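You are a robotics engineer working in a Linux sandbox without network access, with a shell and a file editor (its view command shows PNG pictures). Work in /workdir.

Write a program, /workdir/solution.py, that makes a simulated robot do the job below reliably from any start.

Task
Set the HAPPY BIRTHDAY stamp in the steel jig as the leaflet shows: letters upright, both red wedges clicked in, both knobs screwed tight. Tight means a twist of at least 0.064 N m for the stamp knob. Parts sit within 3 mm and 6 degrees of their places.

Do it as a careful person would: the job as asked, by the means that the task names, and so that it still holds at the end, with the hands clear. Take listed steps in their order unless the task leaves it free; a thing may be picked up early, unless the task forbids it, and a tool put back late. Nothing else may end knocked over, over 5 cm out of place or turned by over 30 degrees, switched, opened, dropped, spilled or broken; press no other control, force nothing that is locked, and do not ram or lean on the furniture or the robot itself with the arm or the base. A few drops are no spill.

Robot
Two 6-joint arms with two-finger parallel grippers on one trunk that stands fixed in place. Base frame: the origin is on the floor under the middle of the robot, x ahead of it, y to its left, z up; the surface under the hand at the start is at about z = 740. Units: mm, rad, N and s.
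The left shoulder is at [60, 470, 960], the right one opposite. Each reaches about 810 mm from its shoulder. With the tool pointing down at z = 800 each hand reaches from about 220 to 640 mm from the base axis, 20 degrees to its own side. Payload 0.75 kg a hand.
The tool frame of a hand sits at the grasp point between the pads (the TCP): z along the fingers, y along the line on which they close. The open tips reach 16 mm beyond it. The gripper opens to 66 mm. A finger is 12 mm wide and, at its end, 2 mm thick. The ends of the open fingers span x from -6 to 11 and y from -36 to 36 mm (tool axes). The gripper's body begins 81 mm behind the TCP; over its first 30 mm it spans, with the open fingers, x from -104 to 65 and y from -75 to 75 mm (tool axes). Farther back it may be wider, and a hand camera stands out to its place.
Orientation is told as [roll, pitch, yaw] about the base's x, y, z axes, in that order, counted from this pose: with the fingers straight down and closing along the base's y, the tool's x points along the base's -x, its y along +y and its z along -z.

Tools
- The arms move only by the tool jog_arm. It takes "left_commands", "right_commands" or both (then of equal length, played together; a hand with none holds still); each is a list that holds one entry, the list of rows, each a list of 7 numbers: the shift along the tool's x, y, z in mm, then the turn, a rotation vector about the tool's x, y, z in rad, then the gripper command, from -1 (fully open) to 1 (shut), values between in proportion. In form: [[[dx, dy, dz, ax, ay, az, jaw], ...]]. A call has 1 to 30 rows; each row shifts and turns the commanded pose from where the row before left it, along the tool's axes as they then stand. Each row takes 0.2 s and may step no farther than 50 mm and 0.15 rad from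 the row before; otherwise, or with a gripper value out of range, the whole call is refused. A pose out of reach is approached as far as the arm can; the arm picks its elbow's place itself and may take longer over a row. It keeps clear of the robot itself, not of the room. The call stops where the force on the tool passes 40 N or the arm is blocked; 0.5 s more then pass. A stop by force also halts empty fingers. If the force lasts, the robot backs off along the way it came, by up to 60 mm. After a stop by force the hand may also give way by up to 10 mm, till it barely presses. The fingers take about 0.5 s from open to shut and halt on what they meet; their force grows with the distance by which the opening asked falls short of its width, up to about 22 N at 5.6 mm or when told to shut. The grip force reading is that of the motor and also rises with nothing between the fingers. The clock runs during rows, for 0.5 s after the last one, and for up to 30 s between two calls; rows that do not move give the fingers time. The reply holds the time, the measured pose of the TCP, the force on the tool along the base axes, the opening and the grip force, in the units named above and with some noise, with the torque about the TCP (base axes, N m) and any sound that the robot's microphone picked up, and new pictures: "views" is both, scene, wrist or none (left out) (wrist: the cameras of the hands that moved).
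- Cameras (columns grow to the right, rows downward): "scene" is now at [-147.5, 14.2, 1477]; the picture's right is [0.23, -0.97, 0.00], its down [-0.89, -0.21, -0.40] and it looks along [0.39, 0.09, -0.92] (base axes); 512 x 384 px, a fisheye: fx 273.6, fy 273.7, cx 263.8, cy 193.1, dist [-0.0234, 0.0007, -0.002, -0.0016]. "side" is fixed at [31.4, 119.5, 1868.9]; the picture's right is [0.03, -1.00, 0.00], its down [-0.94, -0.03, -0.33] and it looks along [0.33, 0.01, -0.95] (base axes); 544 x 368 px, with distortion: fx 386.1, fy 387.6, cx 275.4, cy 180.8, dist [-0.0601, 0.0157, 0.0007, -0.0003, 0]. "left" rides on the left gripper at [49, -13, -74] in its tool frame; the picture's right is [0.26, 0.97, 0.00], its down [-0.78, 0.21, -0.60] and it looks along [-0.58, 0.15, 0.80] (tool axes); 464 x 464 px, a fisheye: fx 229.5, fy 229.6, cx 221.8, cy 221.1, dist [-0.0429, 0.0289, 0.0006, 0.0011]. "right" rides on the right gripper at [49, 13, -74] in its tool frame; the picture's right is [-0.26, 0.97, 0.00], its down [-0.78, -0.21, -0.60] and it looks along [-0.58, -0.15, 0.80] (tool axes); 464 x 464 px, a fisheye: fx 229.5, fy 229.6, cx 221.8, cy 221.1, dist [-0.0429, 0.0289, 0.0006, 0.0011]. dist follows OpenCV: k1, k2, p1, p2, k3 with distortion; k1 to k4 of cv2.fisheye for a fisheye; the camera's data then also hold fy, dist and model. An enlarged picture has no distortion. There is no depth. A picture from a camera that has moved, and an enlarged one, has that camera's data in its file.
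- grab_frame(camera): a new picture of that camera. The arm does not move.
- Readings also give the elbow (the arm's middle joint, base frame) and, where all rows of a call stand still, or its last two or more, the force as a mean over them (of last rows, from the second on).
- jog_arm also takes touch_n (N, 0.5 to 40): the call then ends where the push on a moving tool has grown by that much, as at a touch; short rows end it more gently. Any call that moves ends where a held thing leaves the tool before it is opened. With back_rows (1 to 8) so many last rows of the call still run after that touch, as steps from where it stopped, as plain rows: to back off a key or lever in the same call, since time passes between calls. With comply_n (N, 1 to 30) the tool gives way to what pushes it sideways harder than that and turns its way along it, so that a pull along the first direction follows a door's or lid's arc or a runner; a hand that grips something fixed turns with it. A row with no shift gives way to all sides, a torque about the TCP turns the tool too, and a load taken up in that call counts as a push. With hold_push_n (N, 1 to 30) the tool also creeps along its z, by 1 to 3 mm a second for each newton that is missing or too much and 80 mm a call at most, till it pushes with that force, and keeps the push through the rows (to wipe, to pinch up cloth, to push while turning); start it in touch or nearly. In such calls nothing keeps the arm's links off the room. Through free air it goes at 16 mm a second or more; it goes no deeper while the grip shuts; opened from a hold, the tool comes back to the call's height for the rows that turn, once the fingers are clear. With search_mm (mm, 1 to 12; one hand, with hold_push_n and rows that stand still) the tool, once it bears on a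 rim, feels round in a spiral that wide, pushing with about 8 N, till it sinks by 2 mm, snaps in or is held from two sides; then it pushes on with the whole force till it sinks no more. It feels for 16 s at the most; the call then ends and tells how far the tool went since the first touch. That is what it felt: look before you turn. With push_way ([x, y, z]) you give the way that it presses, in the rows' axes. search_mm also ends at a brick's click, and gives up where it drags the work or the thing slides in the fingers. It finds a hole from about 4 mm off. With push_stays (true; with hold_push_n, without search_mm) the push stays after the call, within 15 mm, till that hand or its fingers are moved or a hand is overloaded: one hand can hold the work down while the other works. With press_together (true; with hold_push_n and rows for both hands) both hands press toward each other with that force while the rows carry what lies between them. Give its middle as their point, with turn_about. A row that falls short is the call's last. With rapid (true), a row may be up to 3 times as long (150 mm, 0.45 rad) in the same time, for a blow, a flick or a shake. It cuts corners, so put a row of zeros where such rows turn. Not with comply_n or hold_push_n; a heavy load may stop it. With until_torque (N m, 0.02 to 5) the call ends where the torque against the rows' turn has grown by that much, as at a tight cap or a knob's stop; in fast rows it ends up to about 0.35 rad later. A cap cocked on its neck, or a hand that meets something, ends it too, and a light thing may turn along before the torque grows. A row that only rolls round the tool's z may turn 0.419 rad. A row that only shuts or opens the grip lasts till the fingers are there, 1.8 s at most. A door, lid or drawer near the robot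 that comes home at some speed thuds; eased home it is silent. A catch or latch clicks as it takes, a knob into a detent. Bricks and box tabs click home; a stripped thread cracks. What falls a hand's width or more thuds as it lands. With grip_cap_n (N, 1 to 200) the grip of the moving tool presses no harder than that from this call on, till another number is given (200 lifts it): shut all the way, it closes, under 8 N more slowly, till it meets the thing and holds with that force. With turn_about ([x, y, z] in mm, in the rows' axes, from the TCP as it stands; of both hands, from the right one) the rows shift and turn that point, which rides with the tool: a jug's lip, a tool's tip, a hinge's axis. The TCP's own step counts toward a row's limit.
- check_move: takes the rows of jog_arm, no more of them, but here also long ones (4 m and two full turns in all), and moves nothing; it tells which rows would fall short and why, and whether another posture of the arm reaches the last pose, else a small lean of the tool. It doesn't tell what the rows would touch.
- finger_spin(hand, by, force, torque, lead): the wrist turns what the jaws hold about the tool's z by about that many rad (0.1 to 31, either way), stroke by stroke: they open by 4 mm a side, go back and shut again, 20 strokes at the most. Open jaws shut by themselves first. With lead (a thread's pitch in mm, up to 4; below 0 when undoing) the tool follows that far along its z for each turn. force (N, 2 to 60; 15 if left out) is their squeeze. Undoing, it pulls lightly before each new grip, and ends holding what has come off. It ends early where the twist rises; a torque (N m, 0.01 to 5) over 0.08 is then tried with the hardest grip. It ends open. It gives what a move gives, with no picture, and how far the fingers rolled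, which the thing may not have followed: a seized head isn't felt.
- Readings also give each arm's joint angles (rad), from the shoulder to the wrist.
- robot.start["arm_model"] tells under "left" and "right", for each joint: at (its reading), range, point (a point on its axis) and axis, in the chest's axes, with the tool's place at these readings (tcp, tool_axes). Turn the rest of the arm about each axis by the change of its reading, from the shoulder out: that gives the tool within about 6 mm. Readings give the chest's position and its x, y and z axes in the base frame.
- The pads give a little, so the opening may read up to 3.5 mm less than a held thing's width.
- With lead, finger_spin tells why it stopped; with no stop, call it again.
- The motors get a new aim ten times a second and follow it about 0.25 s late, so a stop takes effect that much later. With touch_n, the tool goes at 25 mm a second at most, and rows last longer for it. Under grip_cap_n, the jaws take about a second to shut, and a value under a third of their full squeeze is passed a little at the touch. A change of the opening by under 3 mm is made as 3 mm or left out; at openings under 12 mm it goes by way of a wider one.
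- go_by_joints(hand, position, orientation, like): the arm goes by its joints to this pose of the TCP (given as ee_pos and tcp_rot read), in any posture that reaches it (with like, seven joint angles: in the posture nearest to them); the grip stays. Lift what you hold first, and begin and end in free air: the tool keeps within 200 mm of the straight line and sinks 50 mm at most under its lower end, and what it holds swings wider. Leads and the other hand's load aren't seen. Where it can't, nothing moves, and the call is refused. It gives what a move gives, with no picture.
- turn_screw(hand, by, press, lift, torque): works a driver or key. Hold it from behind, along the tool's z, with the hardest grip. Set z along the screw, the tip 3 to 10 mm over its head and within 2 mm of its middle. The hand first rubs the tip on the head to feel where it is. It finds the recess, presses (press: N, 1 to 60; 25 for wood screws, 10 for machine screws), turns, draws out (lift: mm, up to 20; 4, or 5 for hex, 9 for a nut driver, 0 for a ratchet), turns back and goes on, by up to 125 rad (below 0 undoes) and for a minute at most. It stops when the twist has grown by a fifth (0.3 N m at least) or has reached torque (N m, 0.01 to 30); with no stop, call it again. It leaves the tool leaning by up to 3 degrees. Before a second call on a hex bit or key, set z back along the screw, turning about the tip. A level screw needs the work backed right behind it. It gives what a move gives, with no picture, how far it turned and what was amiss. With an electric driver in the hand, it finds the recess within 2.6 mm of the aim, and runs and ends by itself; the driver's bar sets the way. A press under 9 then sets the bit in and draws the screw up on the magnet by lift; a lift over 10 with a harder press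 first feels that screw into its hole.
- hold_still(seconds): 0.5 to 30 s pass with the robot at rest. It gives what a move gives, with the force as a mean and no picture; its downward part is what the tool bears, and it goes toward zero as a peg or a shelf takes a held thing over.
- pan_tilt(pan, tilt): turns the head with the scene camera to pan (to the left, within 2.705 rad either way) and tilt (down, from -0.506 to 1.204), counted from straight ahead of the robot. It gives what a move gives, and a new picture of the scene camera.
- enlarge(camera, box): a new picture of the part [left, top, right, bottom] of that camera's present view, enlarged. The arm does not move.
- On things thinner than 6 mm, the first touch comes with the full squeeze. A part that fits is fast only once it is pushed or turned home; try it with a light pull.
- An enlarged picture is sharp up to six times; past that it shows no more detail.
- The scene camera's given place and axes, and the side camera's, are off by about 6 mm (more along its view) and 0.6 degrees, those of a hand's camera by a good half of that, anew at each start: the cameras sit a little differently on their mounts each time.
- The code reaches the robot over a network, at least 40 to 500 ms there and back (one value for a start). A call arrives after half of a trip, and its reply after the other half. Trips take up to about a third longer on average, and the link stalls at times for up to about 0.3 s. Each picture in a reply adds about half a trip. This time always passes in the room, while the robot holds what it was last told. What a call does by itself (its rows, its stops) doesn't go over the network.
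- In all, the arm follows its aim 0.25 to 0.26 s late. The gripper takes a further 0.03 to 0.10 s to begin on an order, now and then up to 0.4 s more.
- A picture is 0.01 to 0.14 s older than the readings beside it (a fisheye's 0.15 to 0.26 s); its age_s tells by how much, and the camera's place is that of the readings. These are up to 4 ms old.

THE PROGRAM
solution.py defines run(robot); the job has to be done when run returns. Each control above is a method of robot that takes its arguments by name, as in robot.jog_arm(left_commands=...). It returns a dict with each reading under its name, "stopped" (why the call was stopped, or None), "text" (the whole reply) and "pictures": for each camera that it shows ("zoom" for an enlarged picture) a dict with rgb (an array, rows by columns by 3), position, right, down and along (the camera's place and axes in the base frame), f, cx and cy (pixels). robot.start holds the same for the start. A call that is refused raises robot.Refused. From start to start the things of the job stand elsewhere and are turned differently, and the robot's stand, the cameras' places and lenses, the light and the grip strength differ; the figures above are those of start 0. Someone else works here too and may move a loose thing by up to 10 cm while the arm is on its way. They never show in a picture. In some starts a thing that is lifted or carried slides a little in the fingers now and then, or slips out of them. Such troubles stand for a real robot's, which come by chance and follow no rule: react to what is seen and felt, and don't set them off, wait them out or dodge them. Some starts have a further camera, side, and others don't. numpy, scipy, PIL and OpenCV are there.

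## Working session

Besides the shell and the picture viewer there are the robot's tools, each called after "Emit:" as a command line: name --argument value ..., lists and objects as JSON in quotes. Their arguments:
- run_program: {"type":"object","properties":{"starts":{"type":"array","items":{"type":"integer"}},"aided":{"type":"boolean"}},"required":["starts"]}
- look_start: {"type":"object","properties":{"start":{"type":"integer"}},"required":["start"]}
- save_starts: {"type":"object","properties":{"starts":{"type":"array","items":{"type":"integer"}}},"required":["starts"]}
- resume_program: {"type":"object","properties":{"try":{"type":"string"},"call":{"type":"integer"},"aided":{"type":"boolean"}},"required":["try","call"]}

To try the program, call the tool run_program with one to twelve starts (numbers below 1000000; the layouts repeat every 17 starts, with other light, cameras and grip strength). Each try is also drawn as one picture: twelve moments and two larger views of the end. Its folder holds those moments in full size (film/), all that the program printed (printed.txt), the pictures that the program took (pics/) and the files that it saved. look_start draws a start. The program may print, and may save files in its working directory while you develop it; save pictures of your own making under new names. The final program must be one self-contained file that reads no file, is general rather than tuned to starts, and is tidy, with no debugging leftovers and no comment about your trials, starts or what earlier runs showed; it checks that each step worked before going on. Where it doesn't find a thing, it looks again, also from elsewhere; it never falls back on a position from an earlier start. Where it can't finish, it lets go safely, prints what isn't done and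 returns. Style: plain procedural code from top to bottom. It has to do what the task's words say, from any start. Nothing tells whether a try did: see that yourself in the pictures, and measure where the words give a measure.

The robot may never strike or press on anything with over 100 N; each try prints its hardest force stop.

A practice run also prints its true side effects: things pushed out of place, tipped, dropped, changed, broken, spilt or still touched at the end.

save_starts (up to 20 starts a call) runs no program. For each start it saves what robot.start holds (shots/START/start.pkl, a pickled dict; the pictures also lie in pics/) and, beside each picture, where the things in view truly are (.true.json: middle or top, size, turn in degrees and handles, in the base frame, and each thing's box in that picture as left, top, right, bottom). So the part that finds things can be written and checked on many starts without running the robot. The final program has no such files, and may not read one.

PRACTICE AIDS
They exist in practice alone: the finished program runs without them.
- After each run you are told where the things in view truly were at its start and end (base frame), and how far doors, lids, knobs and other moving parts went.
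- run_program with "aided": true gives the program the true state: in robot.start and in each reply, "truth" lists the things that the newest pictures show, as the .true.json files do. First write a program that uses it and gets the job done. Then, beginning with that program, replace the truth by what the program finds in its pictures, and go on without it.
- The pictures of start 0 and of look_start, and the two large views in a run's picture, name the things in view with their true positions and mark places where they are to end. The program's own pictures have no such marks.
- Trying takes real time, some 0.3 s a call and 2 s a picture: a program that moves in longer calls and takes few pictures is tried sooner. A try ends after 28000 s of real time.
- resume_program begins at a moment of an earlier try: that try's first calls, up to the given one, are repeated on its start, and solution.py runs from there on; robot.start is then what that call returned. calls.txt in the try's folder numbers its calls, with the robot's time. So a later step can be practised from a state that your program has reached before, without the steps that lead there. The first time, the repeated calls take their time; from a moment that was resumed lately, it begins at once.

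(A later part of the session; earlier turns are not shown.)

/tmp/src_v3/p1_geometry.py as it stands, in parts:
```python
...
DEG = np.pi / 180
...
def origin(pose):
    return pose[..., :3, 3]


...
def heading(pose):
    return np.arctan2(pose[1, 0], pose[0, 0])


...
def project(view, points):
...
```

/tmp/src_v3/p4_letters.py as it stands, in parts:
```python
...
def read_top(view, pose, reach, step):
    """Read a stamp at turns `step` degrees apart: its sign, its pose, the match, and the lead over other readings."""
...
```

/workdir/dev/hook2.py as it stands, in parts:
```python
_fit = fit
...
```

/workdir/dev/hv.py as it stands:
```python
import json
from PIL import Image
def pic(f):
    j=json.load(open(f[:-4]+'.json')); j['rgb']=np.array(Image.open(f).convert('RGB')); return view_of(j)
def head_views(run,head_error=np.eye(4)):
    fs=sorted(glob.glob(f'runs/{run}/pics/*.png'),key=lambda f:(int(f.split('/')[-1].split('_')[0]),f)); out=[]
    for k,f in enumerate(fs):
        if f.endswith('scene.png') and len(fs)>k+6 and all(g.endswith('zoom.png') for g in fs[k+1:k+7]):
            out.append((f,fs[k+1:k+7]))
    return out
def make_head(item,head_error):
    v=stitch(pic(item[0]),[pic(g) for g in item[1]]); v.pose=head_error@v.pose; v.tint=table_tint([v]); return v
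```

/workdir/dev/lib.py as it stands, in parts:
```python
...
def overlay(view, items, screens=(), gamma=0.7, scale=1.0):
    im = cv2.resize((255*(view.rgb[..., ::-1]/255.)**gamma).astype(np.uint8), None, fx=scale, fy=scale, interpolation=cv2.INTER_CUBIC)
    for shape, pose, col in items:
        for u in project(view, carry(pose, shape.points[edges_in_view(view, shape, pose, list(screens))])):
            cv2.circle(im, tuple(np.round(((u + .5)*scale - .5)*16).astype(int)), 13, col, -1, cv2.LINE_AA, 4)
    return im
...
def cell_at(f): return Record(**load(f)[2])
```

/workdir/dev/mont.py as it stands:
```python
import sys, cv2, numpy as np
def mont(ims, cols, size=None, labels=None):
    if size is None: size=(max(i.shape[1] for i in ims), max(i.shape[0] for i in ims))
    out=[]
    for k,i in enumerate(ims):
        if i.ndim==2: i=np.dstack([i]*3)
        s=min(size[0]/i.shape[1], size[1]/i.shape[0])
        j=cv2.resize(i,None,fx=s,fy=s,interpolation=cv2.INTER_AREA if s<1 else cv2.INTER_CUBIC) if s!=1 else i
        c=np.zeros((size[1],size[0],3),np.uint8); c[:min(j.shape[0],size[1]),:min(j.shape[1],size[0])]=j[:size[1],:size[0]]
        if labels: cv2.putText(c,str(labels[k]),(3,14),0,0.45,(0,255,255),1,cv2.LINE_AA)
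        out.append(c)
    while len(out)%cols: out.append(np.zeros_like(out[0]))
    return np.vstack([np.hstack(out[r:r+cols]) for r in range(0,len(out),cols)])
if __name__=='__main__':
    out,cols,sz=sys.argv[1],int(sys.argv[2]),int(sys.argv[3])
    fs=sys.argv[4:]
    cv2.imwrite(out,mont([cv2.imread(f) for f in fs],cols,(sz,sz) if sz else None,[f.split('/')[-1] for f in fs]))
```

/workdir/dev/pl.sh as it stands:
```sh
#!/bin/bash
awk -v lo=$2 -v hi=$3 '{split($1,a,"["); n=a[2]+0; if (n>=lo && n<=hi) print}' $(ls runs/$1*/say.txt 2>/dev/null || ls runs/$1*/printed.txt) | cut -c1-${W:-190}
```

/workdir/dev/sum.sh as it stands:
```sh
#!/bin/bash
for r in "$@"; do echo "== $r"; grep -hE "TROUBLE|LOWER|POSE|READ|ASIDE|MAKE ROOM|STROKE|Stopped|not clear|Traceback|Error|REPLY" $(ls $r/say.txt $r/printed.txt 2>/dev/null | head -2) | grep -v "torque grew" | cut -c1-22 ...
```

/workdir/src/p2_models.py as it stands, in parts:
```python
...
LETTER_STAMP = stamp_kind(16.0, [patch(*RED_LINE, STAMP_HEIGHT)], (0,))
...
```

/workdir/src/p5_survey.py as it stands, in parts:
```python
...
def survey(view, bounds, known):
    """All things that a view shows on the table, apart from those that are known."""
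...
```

Emit:
run_program --starts '[113,114,115,116,117,126,118,119]'

```text
start 113: the program ran to its end; ended at 2771 s after 1411 calls; force stops 0; side effects: none; picture: runs/027_start113/film.png
truly, at the start (base frame, mm): stamp frame middle [688.0, -412.0, 754.0], turned 34.0 degrees; flower stamp middle [605.0, -51.0, 758.0], turned 96.0 degrees; letter h stamp middle [428.0, -342.0, 758.0], turned -165.0 degrees; letter a stamp middle [495.0, -430.0, 758.0], turned 76.0 degrees; letter p stamp middle [578.0, 218.0, 758.0], turned -76.0 degrees; letter p stamp middle [409.0, -114.0, 758.0], turned 36.0 degrees; letter y stamp middle [569.0, -3.0, 758.0], turned 156.0 degrees; flower stamp middle [656.0, -270.0, 758.0], turned 85.0 degrees; letter b stamp middle [421.0, -394.0, 758.0], turned -125.0 degrees; letter i stamp middle [356.0, 6.0, 758.0], turned -23.0 degrees; letter r stamp middle [541.0, 355.0, 758.0], turned 137.0 degrees; letter t stamp middle [347.0, 198.0, 758.0], turned 60.0 degrees; letter h stamp middle [647.0, 109.0, 758.0], turned 127.0 degrees; letter d stamp middle [623.0, -10.0, 758.0], turned -142.0 degrees; letter a stamp middle [621.0, -161.0, 758.0], turned -29.0 degrees; letter y stamp middle [621.0, 280.0, 758.0], turned 39.0 degrees
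truly, at the end (base frame, mm): stamp frame middle [502.0, -83.0, 762.0], turned -90.0 degrees; flower stamp middle [523.0, -128.0, 766.0], turned -90.0 degrees; letter h stamp middle [523.0, -44.0, 766.0], turned -90.0 degrees; letter a stamp middle [523.0, -60.0, 766.0], turned -90.0 degrees; letter p stamp middle [523.0, -92.0, 766.0], turned -90.0 degrees; letter p stamp middle [523.0, -76.0, 766.0], turned -90.0 degrees; letter y stamp middle [523.0, -108.0, 766.0], turned -90.0 degrees; flower stamp middle [523.0, -24.0, 766.0], turned 90.0 degrees; letter b stamp middle [481.0, -20.0, 766.0], turned -90.0 degrees; letter i stamp middle [481.0, -36.0, 766.0], turned -90.0 degrees; letter r stamp middle [481.0, -52.0, 766.0], turned -90.0 degrees; letter t stamp middle [481.0, -68.0, 766.0], turned -90.0 degrees; letter h stamp middle [481.0, -84.0, 766.0], turned -90.0 degrees; letter d stamp middle [481.0, -100.0, 766.0], turned -90.0 degrees; letter a stamp middle [481.0, -116.0, 766.0], turned -90.0 degrees; letter y stamp middle [481.0, -132.0, 766.0], turned -90.0 degrees

start 114: the program ran to its end; ended at 3073 s after 1260 calls; force stops 0; side effects: none; picture: runs/027_start114/film.png
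truly, at the start (base frame, mm): stamp frame middle [301.0, -78.0, 754.0], turned 110.0 degrees; flower stamp middle [364.0, 226.0, 758.0], turned -90.0 degrees; letter h stamp middle [552.0, -128.0, 758.0], turned 3.0 degrees; letter a stamp middle [588.0, -98.0, 758.0], turned -101.0 degrees; letter p stamp middle [449.0, 444.0, 758.0], turned 34.0 degrees; letter p stamp middle [546.0, 385.0, 758.0], turned 95.0 degrees; letter y stamp middle [480.0, 104.0, 758.0], turned 94.0 degrees; flower stamp middle [602.0, 11.0, 758.0], turned -176.0 degrees; letter b stamp middle [467.0, -403.0, 758.0], turned -63.0 degrees; letter i stamp middle [527.0, 58.0, 758.0], turned -170.0 degrees; letter r stamp middle [298.0, 78.0, 758.0], turned -14.0 degrees; letter t stamp middle [619.0, 314.0, 758.0], turned 27.0 degrees; letter h stamp middle [663.0, 339.0, 758.0], turned 143.0 degrees; letter d stamp middle [423.0, 321.0, 758.0], turned 24.0 degrees; letter a stamp middle [422.0, -225.0, 758.0], turned -54.0 degrees; letter y stamp middle [571.0, 61.0, 758.0], turned -86.0 degrees
truly, at the end (base frame, mm): stamp frame middle [452.0, -33.0, 762.0], turned -90.0 degrees; flower stamp middle [473.0, 26.0, 766.0], turned 90.0 degrees; letter h stamp middle [473.0, 6.0, 766.0], turned -90.0 degrees; letter a stamp middle [431.0, -66.0, 766.0], turned -90.0 degrees; letter p stamp middle [473.0, -42.0, 766.0], turned -90.0 degrees; letter p stamp middle [473.0, -26.0, 766.0], turned -90.0 degrees; letter y stamp middle [473.0, -58.0, 766.0], turned -90.0 degrees; flower stamp middle [473.0, -78.0, 766.0], turned -90.0 degrees; letter b stamp middle [431.0, 30.0, 766.0], turned -90.0 degrees; letter i stamp middle [431.0, 14.0, 766.0], turned -90.0 degrees; letter r stamp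 middle [431.0, -2.0, 766.0], turned -90.0 degrees; letter t stamp middle [431.0, -18.0, 766.0], turned -90.0 degrees; letter h stamp middle [431.0, -34.0, 766.0], turned -90.0 degrees; letter d stamp middle [431.0, -50.0, 766.0], turned -90.0 degrees; letter a stamp middle [473.0, -10.0, 766.0], turned -90.0 degrees; letter y stamp middle [431.0, -82.0, 766.0], turned -90.0 degrees

start 115: the program ran to its end; ended at 2385 s after 1150 calls; force stops 0; side effects: none; picture: runs/027_start115/film.png
truly, at the start (base frame, mm): stamp frame middle [557.0, -285.0, 754.0], turned -107.0 degrees; flower stamp middle [326.0, 247.0, 758.0], turned 2.0 degrees; letter h stamp middle [323.0, -221.0, 758.0], turned 120.0 degrees; letter a stamp middle [300.0, -100.0, 758.0], turned -73.0 degrees; letter p stamp middle [404.0, 163.0, 758.0], turned -145.0 degrees; letter p stamp middle [577.0, 409.0, 758.0], turned 92.0 degrees; letter y stamp middle [638.0, 262.0, 758.0], turned 90.0 degrees; flower stamp middle [552.0, 38.0, 758.0], turned -4.0 degrees; letter b stamp middle [377.0, -287.0, 758.0], turned -38.0 degrees; letter i stamp middle [563.0, 212.0, 758.0], turned -113.0 degrees; letter r stamp middle [378.0, 240.0, 758.0], turned 64.0 degrees; letter t stamp middle [589.0, 269.0, 758.0], turned 82.0 degrees; letter h stamp middle [458.0, 317.0, 758.0], turned 32.0 degrees; letter d stamp middle [327.0, 357.0, 758.0], turned 128.0 degrees; letter a stamp middle [400.0, -391.0, 758.0], turned -64.0 degrees; letter y stamp middle [527.0, 149.0, 758.0], turned 176.0 degrees
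truly, at the end (base frame, mm): stamp frame middle [452.0, -33.0, 762.0], turned -90.0 degrees; flower stamp middle [473.0, 26.0, 766.0], turned 90.0 degrees; letter h stamp middle [473.0, 6.0, 766.0], turned -90.0 degrees; letter a stamp middle [431.0, -66.0, 766.0], turned -90.0 degrees; letter p stamp middle [473.0, -26.0, 766.0], turned -90.0 degrees; letter p stamp middle [473.0, -42.0, 766.0], turned -90.0 degrees; letter y stamp middle [431.0, -82.0, 766.0], turned -90.0 degrees; flower stamp middle [473.0, -79.0, 766.0], turned -90.0 degrees; letter b stamp middle [431.0, 30.0, 766.0], turned -90.0 degrees; letter i stamp middle [431.0, 14.0, 766.0], turned -90.0 degrees; letter r stamp middle [431.0, -2.0, 766.0], turned -90.0 degrees; letter t stamp middle [431.0, -18.0, 766.0], turned -90.0 degrees; letter h stamp middle [431.0, -34.0, 766.0], turned -90.0 degrees; letter d stamp middle [431.0, -50.0, 766.0], turned -90.0 degrees; letter a stamp middle [473.0, -10.0, 766.0], turned -90.0 degrees; letter y stamp middle [473.0, -58.0, 766.0], turned -90.0 degrees

start 116: the program ran to its end; ended at 2720 s after 1117 calls; force stops 0; side effects: none; picture: runs/027_start116/film.png
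truly, at the start (base frame, mm): stamp frame middle [621.0, -349.0, 754.0], turned -163.0 degrees; flower stamp middle [479.0, 308.0, 758.0], turned -39.0 degrees; letter h stamp middle [382.0, -61.0, 758.0], turned 100.0 degrees; letter a stamp middle [423.0, -472.0, 758.0], turned -163.0 degrees; letter p stamp middle [304.0, 218.0, 758.0], turned -104.0 degrees; letter p stamp middle [661.0, 366.0, 758.0], turned 114.0 degrees; letter y stamp middle [385.0, 102.0, 758.0], turned -50.0 degrees; flower stamp middle [324.0, -95.0, 758.0], turned 135.0 degrees; letter b stamp middle [373.0, 0.0, 758.0], turned 134.0 degrees; letter i stamp middle [368.0, 293.0, 758.0], turned -166.0 degrees; letter r stamp middle [353.0, 227.0, 758.0], turned 135.0 degrees; letter t stamp middle [685.0, 261.0, 758.0], turned 179.0 degrees; letter h stamp middle [605.0, 247.0, 758.0], turned 96.0 degrees; letter d stamp middle [575.0, 192.0, 758.0], turned 78.0 degrees; letter a stamp middle [554.0, 29.0, 758.0], turned 118.0 degrees; letter y stamp middle [434.0, 348.0, 758.0], turned -93.0 degrees
truly, at the end (base frame, mm): stamp frame middle [452.0, -33.0, 762.0], turned -90.0 degrees; flower stamp middle [473.0, -78.0, 766.0], turned -90.0 degrees; letter h stamp middle [473.0, 6.0, 766.0], turned -90.0 degrees; letter a stamp middle [473.0, -10.0, 766.0], turned -90.0 degrees; letter p stamp middle [473.0, -42.0, 766.0], turned -90.0 degrees; letter p stamp middle [473.0, -26.0, 766.0], turned -90.0 degrees; letter y stamp middle [431.0, -82.0, 766.0], turned -90.0 degrees; flower stamp middle [473.0, 26.0, 766.0], turned 90.0 degrees; letter b stamp middle [431.0, 30.0, 766.0], turned -90.0 degrees; letter i stamp middle [431.0, 14.0, 766.0], turned -90.0 degrees; letter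 r stamp middle [431.0, -2.0, 766.0], turned -90.0 degrees; letter t stamp middle [431.0, -18.0, 766.0], turned -90.0 degrees; letter h stamp middle [431.0, -34.0, 766.0], turned -90.0 degrees; letter d stamp middle [431.0, -50.0, 766.0], turned -90.0 degrees; letter a stamp middle [431.0, -66.0, 766.0], turned -90.0 degrees; letter y stamp middle [473.0, -58.0, 766.0], turned -90.0 degrees

start 117: the program ran to its end; ended at 2582 s after 1322 calls; force stops 0; side effects: none; picture: runs/027_start117/film.png
truly, at the start (base frame, mm): stamp frame middle [596.0, -265.0, 754.0], turned -94.0 degrees; flower stamp middle [615.0, 38.0, 758.0], turned -171.0 degrees; letter h stamp middle [473.0, -255.0, 758.0], turned -101.0 degrees; letter a stamp middle [371.0, -66.0, 758.0], turned -31.0 degrees; letter p stamp middle [324.0, 342.0, 758.0], turned -38.0 degrees; letter p stamp middle [369.0, 177.0, 758.0], turned 64.0 degrees; letter y stamp middle [531.0, 414.0, 758.0], turned -92.0 degrees; flower stamp middle [346.0, -150.0, 758.0], turned 104.0 degrees; letter b stamp middle [520.0, 8.0, 758.0], turned 106.0 degrees; letter i stamp middle [335.0, 254.0, 758.0], turned 65.0 degrees; letter r stamp middle [548.0, 351.0, 758.0], turned 94.0 degrees; letter t stamp middle [603.0, -112.0, 758.0], turned -61.0 degrees; letter h stamp middle [379.0, 64.0, 758.0], turned 164.0 degrees; letter d stamp middle [444.0, 328.0, 758.0], turned -7.0 degrees; letter a stamp middle [586.0, -13.0, 758.0], turned -34.0 degrees; letter y stamp middle [490.0, 259.0, 758.0], turned -82.0 degrees
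truly, at the end (base frame, mm): stamp frame middle [452.0, -33.0, 762.0], turned -90.0 degrees; flower stamp middle [473.0, -78.0, 766.0], turned 90.0 degrees; letter h stamp middle [473.0, 6.0, 766.0], turned -90.0 degrees; letter a stamp middle [473.0, -10.0, 766.0], turned -90.0 degrees; letter p stamp middle [473.0, -42.0, 766.0], turned -90.0 degrees; letter p stamp middle [473.0, -26.0, 766.0], turned -90.0 degrees; letter y stamp middle [473.0, -58.0, 766.0], turned -90.0 degrees; flower stamp middle [473.0, 26.0, 766.0], turned -90.0 degrees; letter b stamp middle [431.0, 30.0, 766.0], turned -90.0 degrees; letter i stamp middle [431.0, 14.0, 766.0], turned -90.0 degrees; letter r stamp middle [431.0, -2.0, 766.0], turned -90.0 degrees; letter t stamp middle [431.0, -18.0, 766.0], turned -90.0 degrees; letter h stamp middle [431.0, -34.0, 766.0], turned -90.0 degrees; letter d stamp middle [431.0, -50.0, 766.0], turned -90.0 degrees; letter a stamp middle [431.0, -66.0, 766.0], turned -90.0 degrees; letter y stamp middle [431.0, -82.0, 766.0], turned -90.0 degrees

start 126: the program ran to its end; ended at 2320 s after 1241 calls; force stops 0; side effects: none; picture: runs/027_start126/film.png
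truly, at the start (base frame, mm): stamp frame middle [615.0, -313.0, 754.0], turned -80.0 degrees; flower stamp middle [491.0, 277.0, 758.0], turned -102.0 degrees; letter h stamp middle [397.0, -423.0, 758.0], turned 137.0 degrees; letter a stamp middle [416.0, -333.0, 758.0], turned 161.0 degrees; letter p stamp middle [351.0, 17.0, 758.0], turned 141.0 degrees; letter p stamp middle [577.0, 239.0, 758.0], turned -8.0 degrees; letter y stamp middle [590.0, 193.0, 758.0], turned 80.0 degrees; flower stamp middle [513.0, -383.0, 758.0], turned 104.0 degrees; letter b stamp middle [470.0, -339.0, 758.0], turned 110.0 degrees; letter i stamp middle [472.0, 330.0, 758.0], turned 115.0 degrees; letter r stamp middle [463.0, 213.0, 758.0], turned 57.0 degrees; letter t stamp middle [364.0, -74.0, 758.0], turned -88.0 degrees; letter h stamp middle [577.0, 16.0, 758.0], turned -140.0 degrees; letter d stamp middle [641.0, -22.0, 758.0], turned 132.0 degrees; letter a stamp middle [650.0, -85.0, 758.0], turned 7.0 degrees; letter y stamp middle [431.0, 110.0, 758.0], turned 98.0 degrees
truly, at the end (base frame, mm): stamp frame middle [502.0, -33.0, 762.0], turned -90.0 degrees; flower stamp middle [523.0, -78.0, 766.0], turned -90.0 degrees; letter h stamp middle [523.0, 6.0, 766.0], turned -90.0 degrees; letter a stamp middle [523.0, -10.0, 766.0], turned -90.0 degrees; letter p stamp middle [523.0, -26.0, 766.0], turned -90.0 degrees; letter p stamp middle [523.0, -42.0, 766.0], turned -90.0 degrees; letter y stamp middle [481.0, -82.0, 766.0], turned -90.0 degrees; flower stamp middle [523.0, 26.0, 766.0], turned -90.0 degrees; letter b stamp middle [481.0, 30.0, 766.0], turned -90.0 degrees; letter i stamp middle [481.0, 14.0, 766.0], turned -90.0 degrees; letter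 r stamp middle [481.0, -2.0, 766.0], turned -90.0 degrees; letter t stamp middle [481.0, -18.0, 766.0], turned -90.0 degrees; letter h stamp middle [481.0, -34.0, 766.0], turned -90.0 degrees; letter d stamp middle [481.0, -50.0, 766.0], turned -90.0 degrees; letter a stamp middle [481.0, -66.0, 766.0], turned -90.0 degrees; letter y stamp middle [523.0, -58.0, 766.0], turned -90.0 degrees

start 118: the program ran to its end; ended at 2434 s after 1228 calls; force stops 0; side effects: none; picture: runs/027_start118/film.png
truly, at the start (base frame, mm): stamp frame middle [712.0, -343.0, 754.0], turned -163.0 degrees; flower stamp middle [586.0, 55.0, 758.0], turned 127.0 degrees; letter h stamp middle [296.0, -411.0, 758.0], turned -103.0 degrees; letter a stamp middle [449.0, -240.0, 758.0], turned 47.0 degrees; letter p stamp middle [510.0, 318.0, 758.0], turned 47.0 degrees; letter p stamp middle [591.0, 145.0, 758.0], turned 16.0 degrees; letter y stamp middle [381.0, 217.0, 758.0], turned -141.0 degrees; flower stamp middle [578.0, -69.0, 758.0], turned -90.0 degrees; letter b stamp middle [420.0, -95.0, 758.0], turned 131.0 degrees; letter i stamp middle [588.0, -9.0, 758.0], turned 107.0 degrees; letter r stamp middle [657.0, 130.0, 758.0], turned -120.0 degrees; letter t stamp middle [562.0, 216.0, 758.0], turned 25.0 degrees; letter h stamp middle [485.0, 114.0, 758.0], turned -118.0 degrees; letter d stamp middle [685.0, 252.0, 758.0], turned -154.0 degrees; letter a stamp middle [458.0, -401.0, 758.0], turned 128.0 degrees; letter y stamp middle [601.0, -137.0, 758.0], turned -69.0 degrees
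truly, at the end (base frame, mm): stamp frame middle [502.0, -83.0, 762.0], turned -90.0 degrees; flower stamp middle [523.0, -128.0, 766.0], turned 90.0 degrees; letter h stamp middle [523.0, -44.0, 766.0], turned -90.0 degrees; letter a stamp middle [481.0, -116.0, 766.0], turned -90.0 degrees; letter p stamp middle [523.0, -76.0, 766.0], turned -90.0 degrees; letter p stamp middle [523.0, -92.0, 766.0], turned -90.0 degrees; letter y stamp middle [523.0, -108.0, 766.0], turned -90.0 degrees; flower stamp middle [523.0, -24.0, 766.0], turned -90.0 degrees; letter b stamp middle [481.0, -20.0, 766.0], turned -90.0 degrees; letter i stamp middle [481.0, -36.0, 766.0], turned -90.0 degrees; letter r stamp middle [481.0, -52.0, 766.0], turned -90.0 degrees; letter t stamp middle [481.0, -68.0, 766.0], turned -90.0 degrees; letter h stamp middle [481.0, -84.0, 766.0], turned -90.0 degrees; letter d stamp middle [481.0, -100.0, 766.0], turned -90.0 degrees; letter y stamp middle [481.0, -133.0, 766.0], turned -90.0 degrees; locking wedge middle [523.0, -148.0, 767.0], turned -90.0 degrees

start 119: the program ran to its end; ended at 2300 s after 1140 calls; force stops 0; side effects: none; picture: runs/027_start119/film.png
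truly, at the start (base frame, mm): stamp frame middle [588.0, -183.0, 754.0], turned -84.0 degrees; flower stamp middle [552.0, 87.0, 758.0], turned 15.0 degrees; letter h stamp middle [320.0, -451.0, 758.0], turned -106.0 degrees; letter a stamp middle [310.0, -364.0, 758.0], turned -36.0 degrees; letter p stamp middle [341.0, -79.0, 758.0], turned -2.0 degrees; letter p stamp middle [457.0, 261.0, 758.0], turned -176.0 degrees; letter y stamp middle [511.0, 238.0, 758.0], turned -146.0 degrees; flower stamp middle [476.0, -264.0, 758.0], turned 123.0 degrees; letter b stamp middle [419.0, -237.0, 758.0], turned 132.0 degrees; letter i stamp middle [612.0, 127.0, 758.0], turned 81.0 degrees; letter r stamp middle [651.0, 182.0, 758.0], turned -177.0 degrees; letter t stamp middle [404.0, 212.0, 758.0], turned 139.0 degrees; letter h stamp middle [390.0, 154.0, 758.0], turned -175.0 degrees; letter d stamp middle [642.0, 353.0, 758.0], turned 180.0 degrees; letter a stamp middle [535.0, 0.0, 758.0], turned -170.0 degrees; letter y stamp middle [608.0, 50.0, 758.0], turned 114.0 degrees
truly, at the end (base frame, mm): stamp frame middle [452.0, -33.0, 762.0], turned -90.0 degrees; flower stamp middle [473.0, -78.0, 766.0], turned -90.0 degrees; letter h stamp middle [473.0, 6.0, 766.0], turned -90.0 degrees; letter a stamp middle [473.0, -10.0, 766.0], turned -90.0 degrees; letter p stamp middle [473.0, -26.0, 766.0], turned -90.0 degrees; letter p stamp middle [473.0, -42.0, 766.0], turned -90.0 degrees; letter y stamp middle [473.0, -58.0, 766.0], turned -90.0 degrees; flower stamp middle [473.0, 26.0, 766.0], turned -90.0 degrees; letter b stamp middle [431.0, 30.0, 766.0], turned -90.0 degrees; letter i stamp middle [431.0, 14.0, 766.0], turned -90.0 degrees; letter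 r stamp middle [431.0, -2.0, 766.0], turned -90.0 degrees; letter t stamp middle [431.0, -18.0, 766.0], turned -90.0 degrees; letter h stamp middle [431.0, -34.0, 766.0], turned -90.0 degrees; letter d stamp middle [431.0, -50.0, 766.0], turned -90.0 degrees; letter a stamp middle [431.0, -66.0, 766.0], turned -90.0 degrees; letter y stamp middle [431.0, -82.0, 766.0], turned -90.0 degrees
```

```bash
cd /workdir; dev/sum.sh runs/027*; for r in runs/027*; do echo $r $(grep -c snap $r/say.txt) $(grep -B1 -E "STEP 2[23]" $r/say.txt | grep -E "height" | sed 's/.*height//'); done
```

```text
== runs/027_start113
[139 288s]   LOWER 0 [0.42 0.13 2.64] [ 0.12 -1.45  0.  ]
[141 291s]   LOWER 2 [-0.05  0.04  0.9 ] [-0.06 -0.18  0.01]
[781 1456s] REPLY jog_arm {} None ['heard: snap']
[843 1574s] REPLY jog_arm {} None ['heard: snap']
[879 1640s] STROKE left 17 20.00000000000001
[1239 2355s] STROKE right 30 0.0
== runs/027_start114
[85 230s]   LOWER 0 [ 0.4  -0.09  1.09] [-0.32  0.24  0.02]
[250 591s] TROUBLE the stamp is not seen in its place 
[823 1888s] REPLY jog_arm {} None ['heard: snap']
[875 2009s] REPLY jog_arm {} None ['heard: snap']
[906 2076s] STROKE left 30 1.4787793334710982e-06
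[1094 2606s] STROKE right 30 0.0
== runs/027_start115
[94 204s]   LOWER 0 [-1.43  2.42  5.68] [1.21 0.49 0.02]
[96 208s]   LOWER 2 [0.88 0.25 0.6 ] [0.61 0.04 0.18]
[725 1396s] REPLY jog_arm {} None ['heard: snap']
[780 1499s] REPLY jog_arm {} None ['heard: snap']
[811 1556s] STROKE left 30 0.0
[1000 2009s] STROKE right 30 0.0
== runs/027_start116
[89 229s]   LOWER 0 [-0.54  0.07  0.33] [0.01 0.14 0.15]
[703 1588s] REPLY jog_arm {} None ['heard: snap']
[737 1667s] REPLY jog_arm {} None ['heard: snap']
[743 1686s] TROUBLE the knob is not as it was seen 
[777 1748s] STROKE left 30 0.0
[977 2300s] STROKE right 30 0.0
== runs/027_start117
[111 234s]   LOWER 0 [-1.48  2.39  5.53] [ 1.19  0.42 -0.16]
[113 237s]   LOWER 2 [-1.74  2.28  5.52] [ 1.39  0.89 -0.59]
[115 241s]   LOWER 4 [-0.2   1.01  0.33] [0.19 0.08 0.12]
[599 1080s] TROUBLE the stamp is not as it was seen 
[612 1109s]   POSE stamp share 0.56 [377.69  66.02 759.04] was [375.77  64.46 758.03] axes z [-0.   -0.02  1.  ] cpu 49
[612 1109s]   READ H 0.13 [-0.   -0.02  1.  ]
[845 1545s] REPLY jog_arm {} None ['heard: snap']
[900 1640s] REPLY jog_arm {} None ['heard: snap']
[942 1710s] STROKE left 30 0.0
[1094 2093s] TROUBLE the knob is not as it was seen 
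[1154 2193s] STROKE right 30 0.0
== runs/027_start118
[88 190s]   LOWER 0 [-0.5   0.45  0.59] [-0.18 -0.1   0.16]
[710 1326s] REPLY jog_arm {} None ['heard: snap']
[743 1390s] REPLY jog_arm {} None ['heard: snap']
[769 1440s] STROKE left 18 19.999999999999975
[1076 2040s] STROKE right 30 0.0
== runs/027_start119
[90 190s]   LOWER 0 [0.65 0.24 0.56] [ 0.38  0.   -0.06]
[696 1281s] REPLY jog_arm {} None ['heard: snap']
[748 1377s] REPLY jog_arm {} None ['heard: snap']
[783 1430s] STROKE left 30 0.0
[970 1890s] STROKE right 30 0.0
== runs/027_start126
[112 232s]   LOWER 0 [-2.62  1.74  8.28] [0.66 0.36 0.29]
[114 235s]   LOWER 2 [-3.11  1.97  6.95] [0.8  0.68 0.17]
[116 238s]   LOWER 4 [-3.64  2.63  6.63] [ 0.94  0.68 -0.43]
[118 242s]   LOWER 6 [-1.85  3.61  7.62] [ 0.9   0.27 -0.26]
[123 248s] TROUBLE the frame does not sit in the jig 
[151 291s]   LOWER 0 [0.03 1.37 2.44] [0.2  1.28 0.07]
[153 294s]   LOWER 2 [0.27 0.42 0.94] [-0.01  0.14  0.13]
[760 1326s] REPLY jog_arm {} None ['heard: snap']
[793 1383s] REPLY jog_arm {} None ['heard: snap']
[820 1429s] STROKE left 21 4.999999999999918
[1084 1951s] STROKE right 30 0.0
runs/027_start113 2 16.61 turned 38.9 twist 0.13 16.41 turned 39.2 twist 0.31
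runs/027_start114 2 16.02 turned 39.0 twist 0.24 16.33 turned 38.5 twist 0.18
runs/027_start115 2 16.42 turned 39.1 twist 0.21 16.39 turned 38.5 twist 0.20
runs/027_start116 2 16.84 turned 39.0 twist 0.23 16.39 turned 38.5 twist 0.19
runs/027_start117 2 16.50 turned 38.7 twist 0.35 16.39 turned 38.5 twist 0.27
runs/027_start118 2 16.67 turned 39.1 twist 0.14 16.57 turned 38.5 twist 0.22
runs/027_start119 2 16.53 turned 38.6 twist 0.22 16.44 turned 38.8 twist 0.32
runs/027_start126 2 16.46 turned 39.0 twist 0.24 16.31 turned 39.1 twist 0.38
```

```bash
cd /workdir; dev/pl.sh 027_start114 240 256; echo; dev/pl.sh 027_start116 740 760;  echo; dev/pl.sh 027_start117 597 618; dev/pl.sh 027_start117 1090 1112; ls runs/027_start114/v025* runs/027_start116/v07[45]* runs/027_start117/v0599* runs/027_start117/v061* runs/027_start117/v1[01][09]*
```

```text
[241 570s]   fit r stampPH share 0.83 [-0.07 -0.12 -0.18] [-0.39 -0.13 -0.56] z 35.6 w 18.7
[241 570s]   fit r frame share 0.92 [0.09 0.67 1.21] [0.12 0.34 0.23] z 9.3 w 18.7
[243 577s]     glide 3 miss [-0.42 -1.63  1.59] [-0.23  0.19  0.07] [-13.5, -10.3, 2.0]
[244 579s]     glide 1 miss [ 0.13 -2.2  -0.13] [-0.35  0.09  0.04] [-13.2, -9.3, 5.0]
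[245 582s]     glide 1 miss [-0.35 -2.26 -0.04] [-0.16  0.06  0.14] [-15.2, -13.9, 4.2]
[250 591s]   fit r frame share 0.87 [0.06 0.32 1.35] [0.02 0.2  0.24] z 9.4 w 65.9
[250 591s]   fit r stampP share 0.56 [ 0.04 -0.93  5.05] [-0.5  -1.08 -0.26] z 14.4 w 65.9
[250 591s]   IN FRAME [ 0.38 -1.09  5.05] [-0.5  -1.08 -0.26]
[250 591s] TROUBLE the stamp is not seen in its place 
[252 596s]   fit r frame share 0.86 [-0.61  0.51  1.23] [0.06 0.38 0.11] z 9.3 w 65.9
[252 596s]   fit r stampP share 0.76 [-3.81  0.21 -0.19] [ 0.12 -0.12 -0.57] z 9.0 w 65.9
[252 596s]   IN FRAME [-3.77  0.25 -0.19] [ 0.12 -0.12 -0.57]
[252 596s] STEP 8 set_stamp 21.0 4

[740 1674s] STEP 21 set_knob -96.0
[740 1674s] PLAN knob None [406. 143.] ('left', 'tilt 46', np.float64(28.0), 4.5, True, array([452.,  59.]), 3.0)
[740 1674s] PLAN knob None [524. 265.] ('left', 'tilt 4', np.float64(28.0), 4.5, False, array([307.,   2.]), 5.5)
[743 1686s]   fit l knob share 0.00 [-0.23  0.2  -0.  ] [ 0.   -0.    0.71] z 11.9 w 66.0
[743 1686s] TROUBLE the knob is not as it was seen 
[751 1692s] survey {'leaflet': 0, 'jig': 0, 'frame': 0, 'wedge': 0, 'knob': 2} EKL []
[751 1692s] PLAN knob None [440. 293.] ('left', 'tilt 31', np.float64(28.0), 4.5, True, array([452.,  59.]), 3.1)
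[751 1692s] PLAN knob None [524. 265.] ('left', 'tilt 9', np.float64(28.0), 4.5, False, array([303.,   5.]), 5.5)
[753 1705s]   fit l knob share 0.85 [ 0.58 -0.51  0.57] [-2.06 -0.3  -1.7 ] z 11.6 w 66.0

[597 1075s]   fit r frame share 0.86 [-0.67  0.52  0.22] [0.04 0.09 0.06] z 8.3 w 65.8
[597 1075s]   fit r stampT share 0.61 [-0.06  0.16 -0.02] [-0.16 -0.97 -0.15] z 8.3 w 65.8
[597 1075s]   IN FRAME [ 0.25  0.11 -0.01] [-0.16 -0.97 -0.15]
[597 1075s] STEP 15 set_stamp -21.0 4
[597 1075s] PLAN stamp H [386.  63.] ('right', 'tilt 25', np.float64(20.0), 4.5, True, array([429., -89.]), 4.6)
[599 1080s]   fit r stampH share 0.46 [-8.8   3.26 -0.34] [-0.05 -0.18 -2.69] z -0.3 w 65.8
[599 1080s] TROUBLE the stamp is not as it was seen 
[607 1086s] survey {'leaflet': 0, 'jig': 0, 'frame': 0, 'wedge': 2, 'knob': 2} ADEHKLY []
[612 1109s]   POSE stamp share 0.56 [377.69  66.02 759.04] was [375.77  64.46 758.03] axes z [-0.   -0.02  1.  ] cpu 49
[612 1109s]   READ H 0.13 [-0.   -0.02  1.  ]
[612 1109s] PLAN stamp H [378.  66.] ('left', 'tilt 4', np.float64(16.0), 4.5, False, array([312.,  61.]), 5.8)
[614 1142s]   fit l stampH share 0.85 [-1.   -0.96 -0.29] [-1.06  0.34 -0.  ] z 0.7 w 65.8
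[1092 2089s] STEP 22 set_knob 96.0
[1092 2089s] PLAN knob None [588. 246.] ('left', 'tilt 19', np.float64(28.0), 4.5, False, array([319., -19.]), 5.9)
[1094 2093s]   fit l knob share 0.02 [0.16 1.37 0.05] [-0.02  0.01  1.57] z 12.0 w 66.1
[1094 2093s] TROUBLE the knob is not as it was seen 
[1102 2098s] survey {'leaflet': 0, 'jig': 0, 'frame': 0, 'wedge': 0, 'knob': 1} EKL []
[1102 2098s] PLAN knob None [700. 290.] ('left', 'tilt 35', np.float64(46.0), 4.5, False, array([303.,  43.]), 6.9)
[1104 2108s]   fit l knob share 0.59 [ 0.99  0.17 -0.19] [ 1.31 -0.49  1.03] z 11.1 w 66.1
[1111 2118s]     settle 4 [-0.99  0.15 -0.66] [0.04 0.31 0.15]
runs/027_start114/v0250_047_frame.jpg
runs/027_start114/v0250_048_stampP.jpg
runs/027_start114/v0252_049_frame.jpg
runs/027_start114/v0252_050_stampP.jpg
runs/027_start116/v0743_206_knob.jpg
runs/027_start116/v0751_207_survey.jpg
runs/027_start116/v0753_208_knob.jpg
runs/027_start117/v0599_132_stampH.jpg
runs/027_start117/v0612_134_pose.jpg
runs/027_start117/v0612_135_pose.jpg
runs/027_start117/v0614_136_stampH.jpg
runs/027_start117/v1001_229_frame.jpg
runs/027_start117/v1001_230_knob.jpg
runs/027_start117/v1094_251_knob.jpg
runs/027_start117/v1102_252_survey.jpg
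runs/027_start117/v1104_253_knob.jpg
runs/027_start117/v1190_274_frame.jpg
runs/027_start117/v1190_275_knob.jpg
runs/027_start117/v1198_276_frame.jpg
runs/027_start117/v1198_277_knob.jpg
```

```bash
cd /workdir; ls runs/027_start116/*survey* runs/027_start117/*survey*; python3 - <<'E'
import cv2,glob,numpy as np
rows=[]
for r in ('116','117'):
    fs=sorted(glob.glob(f'runs/027_start{r}/*survey*'))
    ims=[cv2.imread(f)[330:800,350:1250] for f in (fs[1],fs[-2] if r=='116' else fs[-3])]
    rows.append(np.hstack(ims))
fs=sorted(glob.glob(f'runs/027_start117/*survey*'))
rows.append(np.hstack([cv2.imread(fs[-2])[330:800,350:1250]]+[cv2.resize(cv2.imread(f),(450,470)) for f in ('runs/027_start117/v0599_132_stampH.jpg','runs/027_start114/v0250_048_stampP.jpg')]))
cv2.imwrite('/tmp/m.png',np.vstack(rows))
E
```

```text
runs/027_start116/v0010_001_survey.jpg
runs/027_start116/v0072_002_survey.jpg
runs/027_start116/v0751_207_survey.jpg
runs/027_start116/v1110_300_survey.jpg
runs/027_start117/v0010_001_survey.jpg
runs/027_start117/v0070_002_survey.jpg
runs/027_start117/v0607_133_survey.jpg
runs/027_start117/v1102_252_survey.jpg
runs/027_start117/v1315_304_survey.jpg
```

View /tmp/m.png

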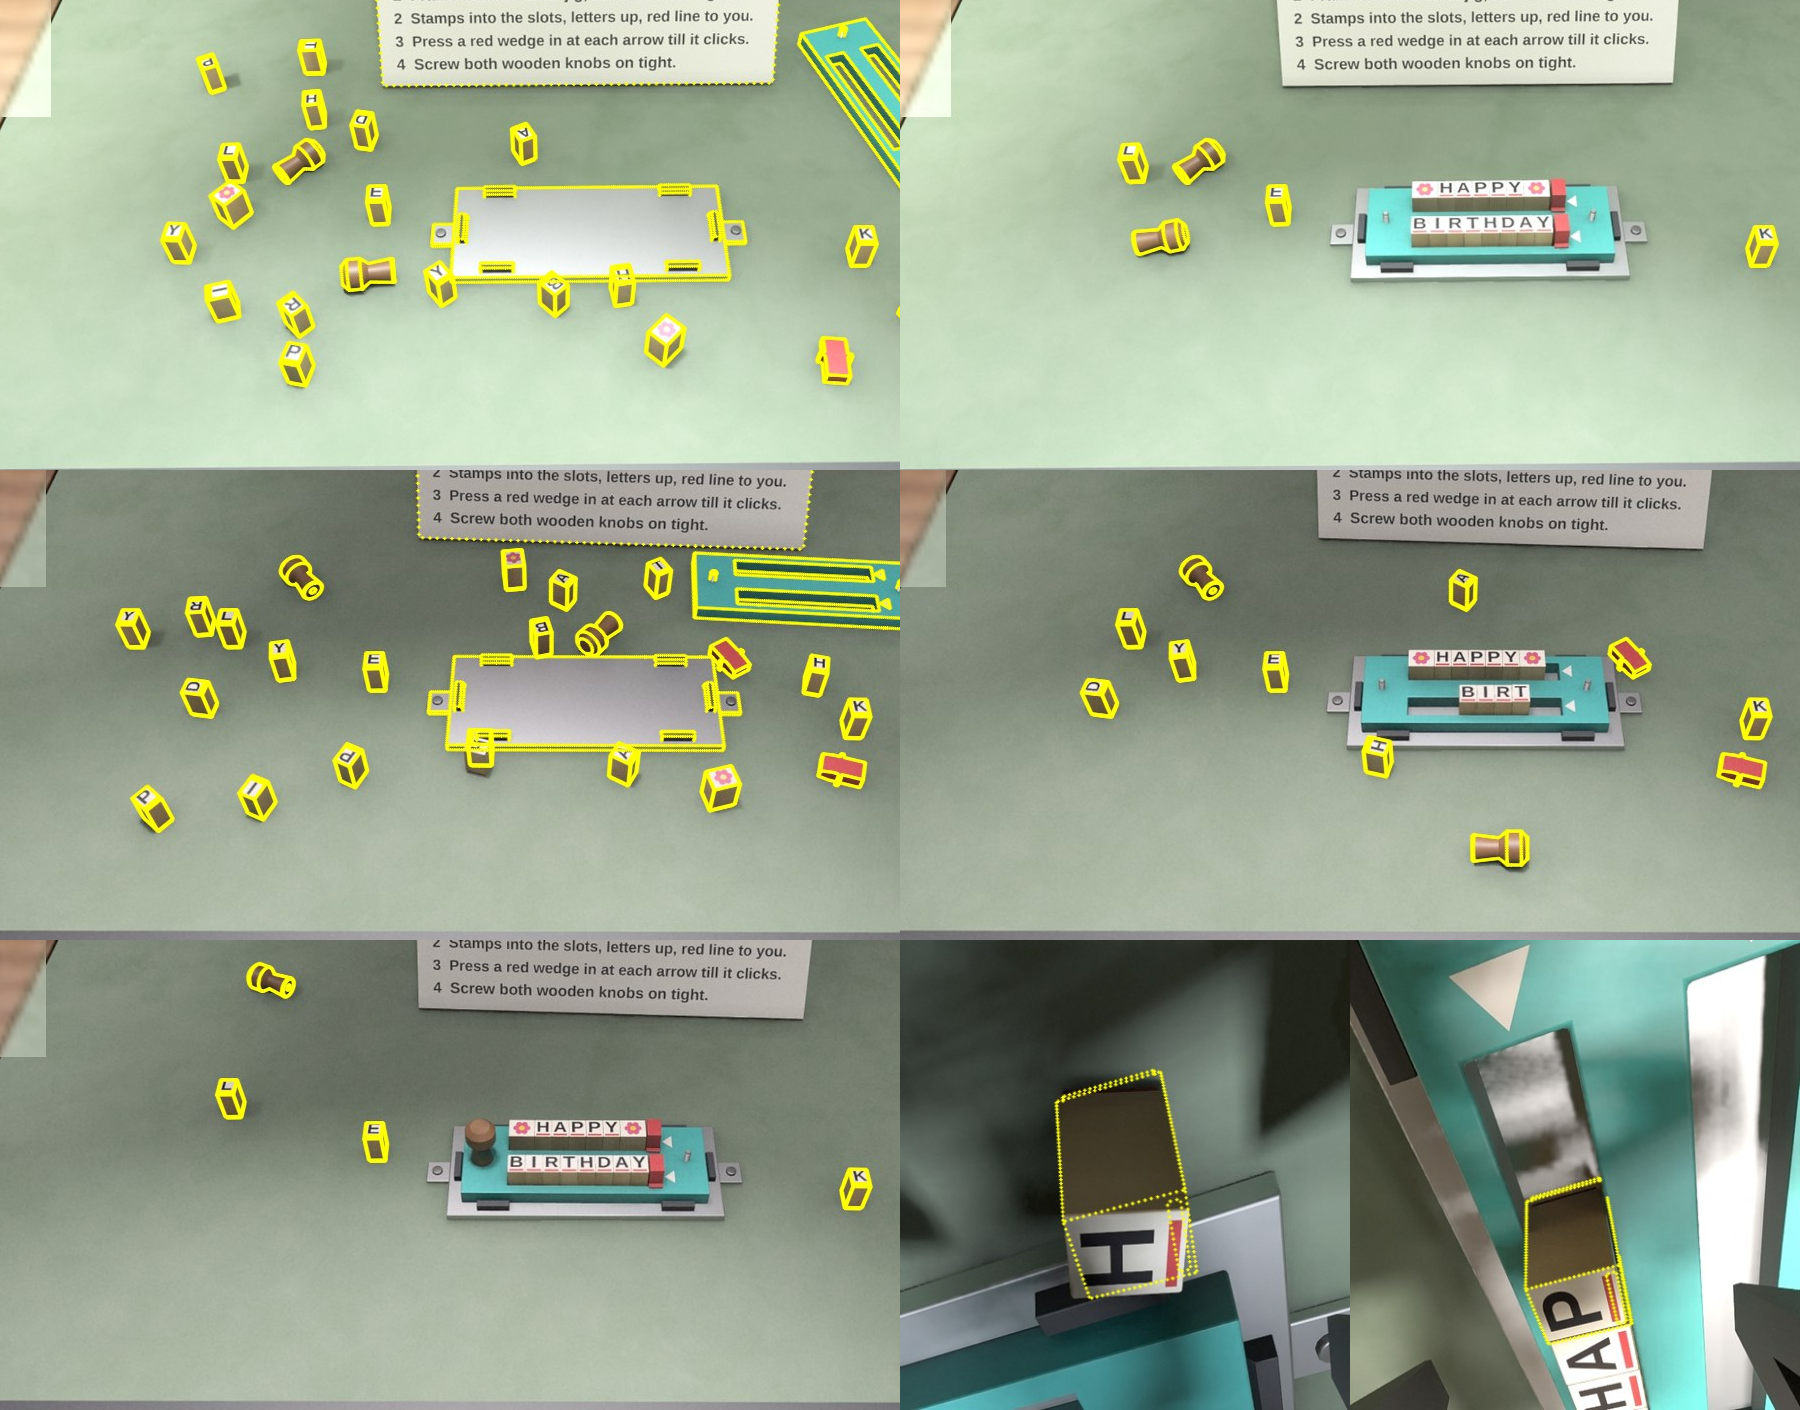

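```bash
cd /workdir; cat > dev/t_h117.py <<'E'
exec(open('/workdir/dev/lib.py').read()); exec(open('/workdir/dev/hv.py').read())
name='027_start117'
hv=head_views(name); cell=cell_at(sorted(glob.glob('runs/'+name+'/ck*_02.bin'))[0])
v=make_head(hv[1],cell.head_error)
_id=identify; _fit=fit; P=[]
def identify(view,stamp,*a):
    b=stamp.pose; r=_id(view,stamp,*a)
    if norm(origin(b)[:2]-(379,64))<25: print('identify',origin(b),heading(b)/DEG,'->',origin(stamp.pose),heading(stamp.pose)/DEG,stamp.sign,stamp.lead,read_top(view,b,*a)[2:]); P.extend([b,stamp.pose])
    return r
def fit(views,shape,pose,*a):
    r=_fit(views,shape,pose,*a)
    if norm(origin(pose)[:2]-(379,64))<25: print('fit',origin(r[0]),heading(r[0])/DEG,r[1]); P.append(r[0])
    return r
survey(v,cell.bounds,[])
u=project(v,(379,64,758)).astype(int)
ims=[overlay(v,[(LETTER_STAMP.shape,p,(0,255,255))],scale=1)[u[1]-45:u[1]+45,u[0]-45:u[0]+45] for p in P]+[v.rgb[u[1]-45:u[1]+45,u[0]-45:u[0]+45,::-1]]
cv2.imwrite('/tmp/m.png',cv2.resize(np.hstack(ims),None,fx=4,fy=4,interpolation=cv2.INTER_CUBIC))
E
python3 dev/t_h117.py
```

```text
identify [382.86  64.8  740.  ] 0.0 -> [383.86  62.47 740.  ] 160.0 H 0.15856785 (np.float32(0.8481744), np.float32(0.18695194))
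fit [385.58  62.56 740.02] 178.7917876193358 0.3769230769230769
```

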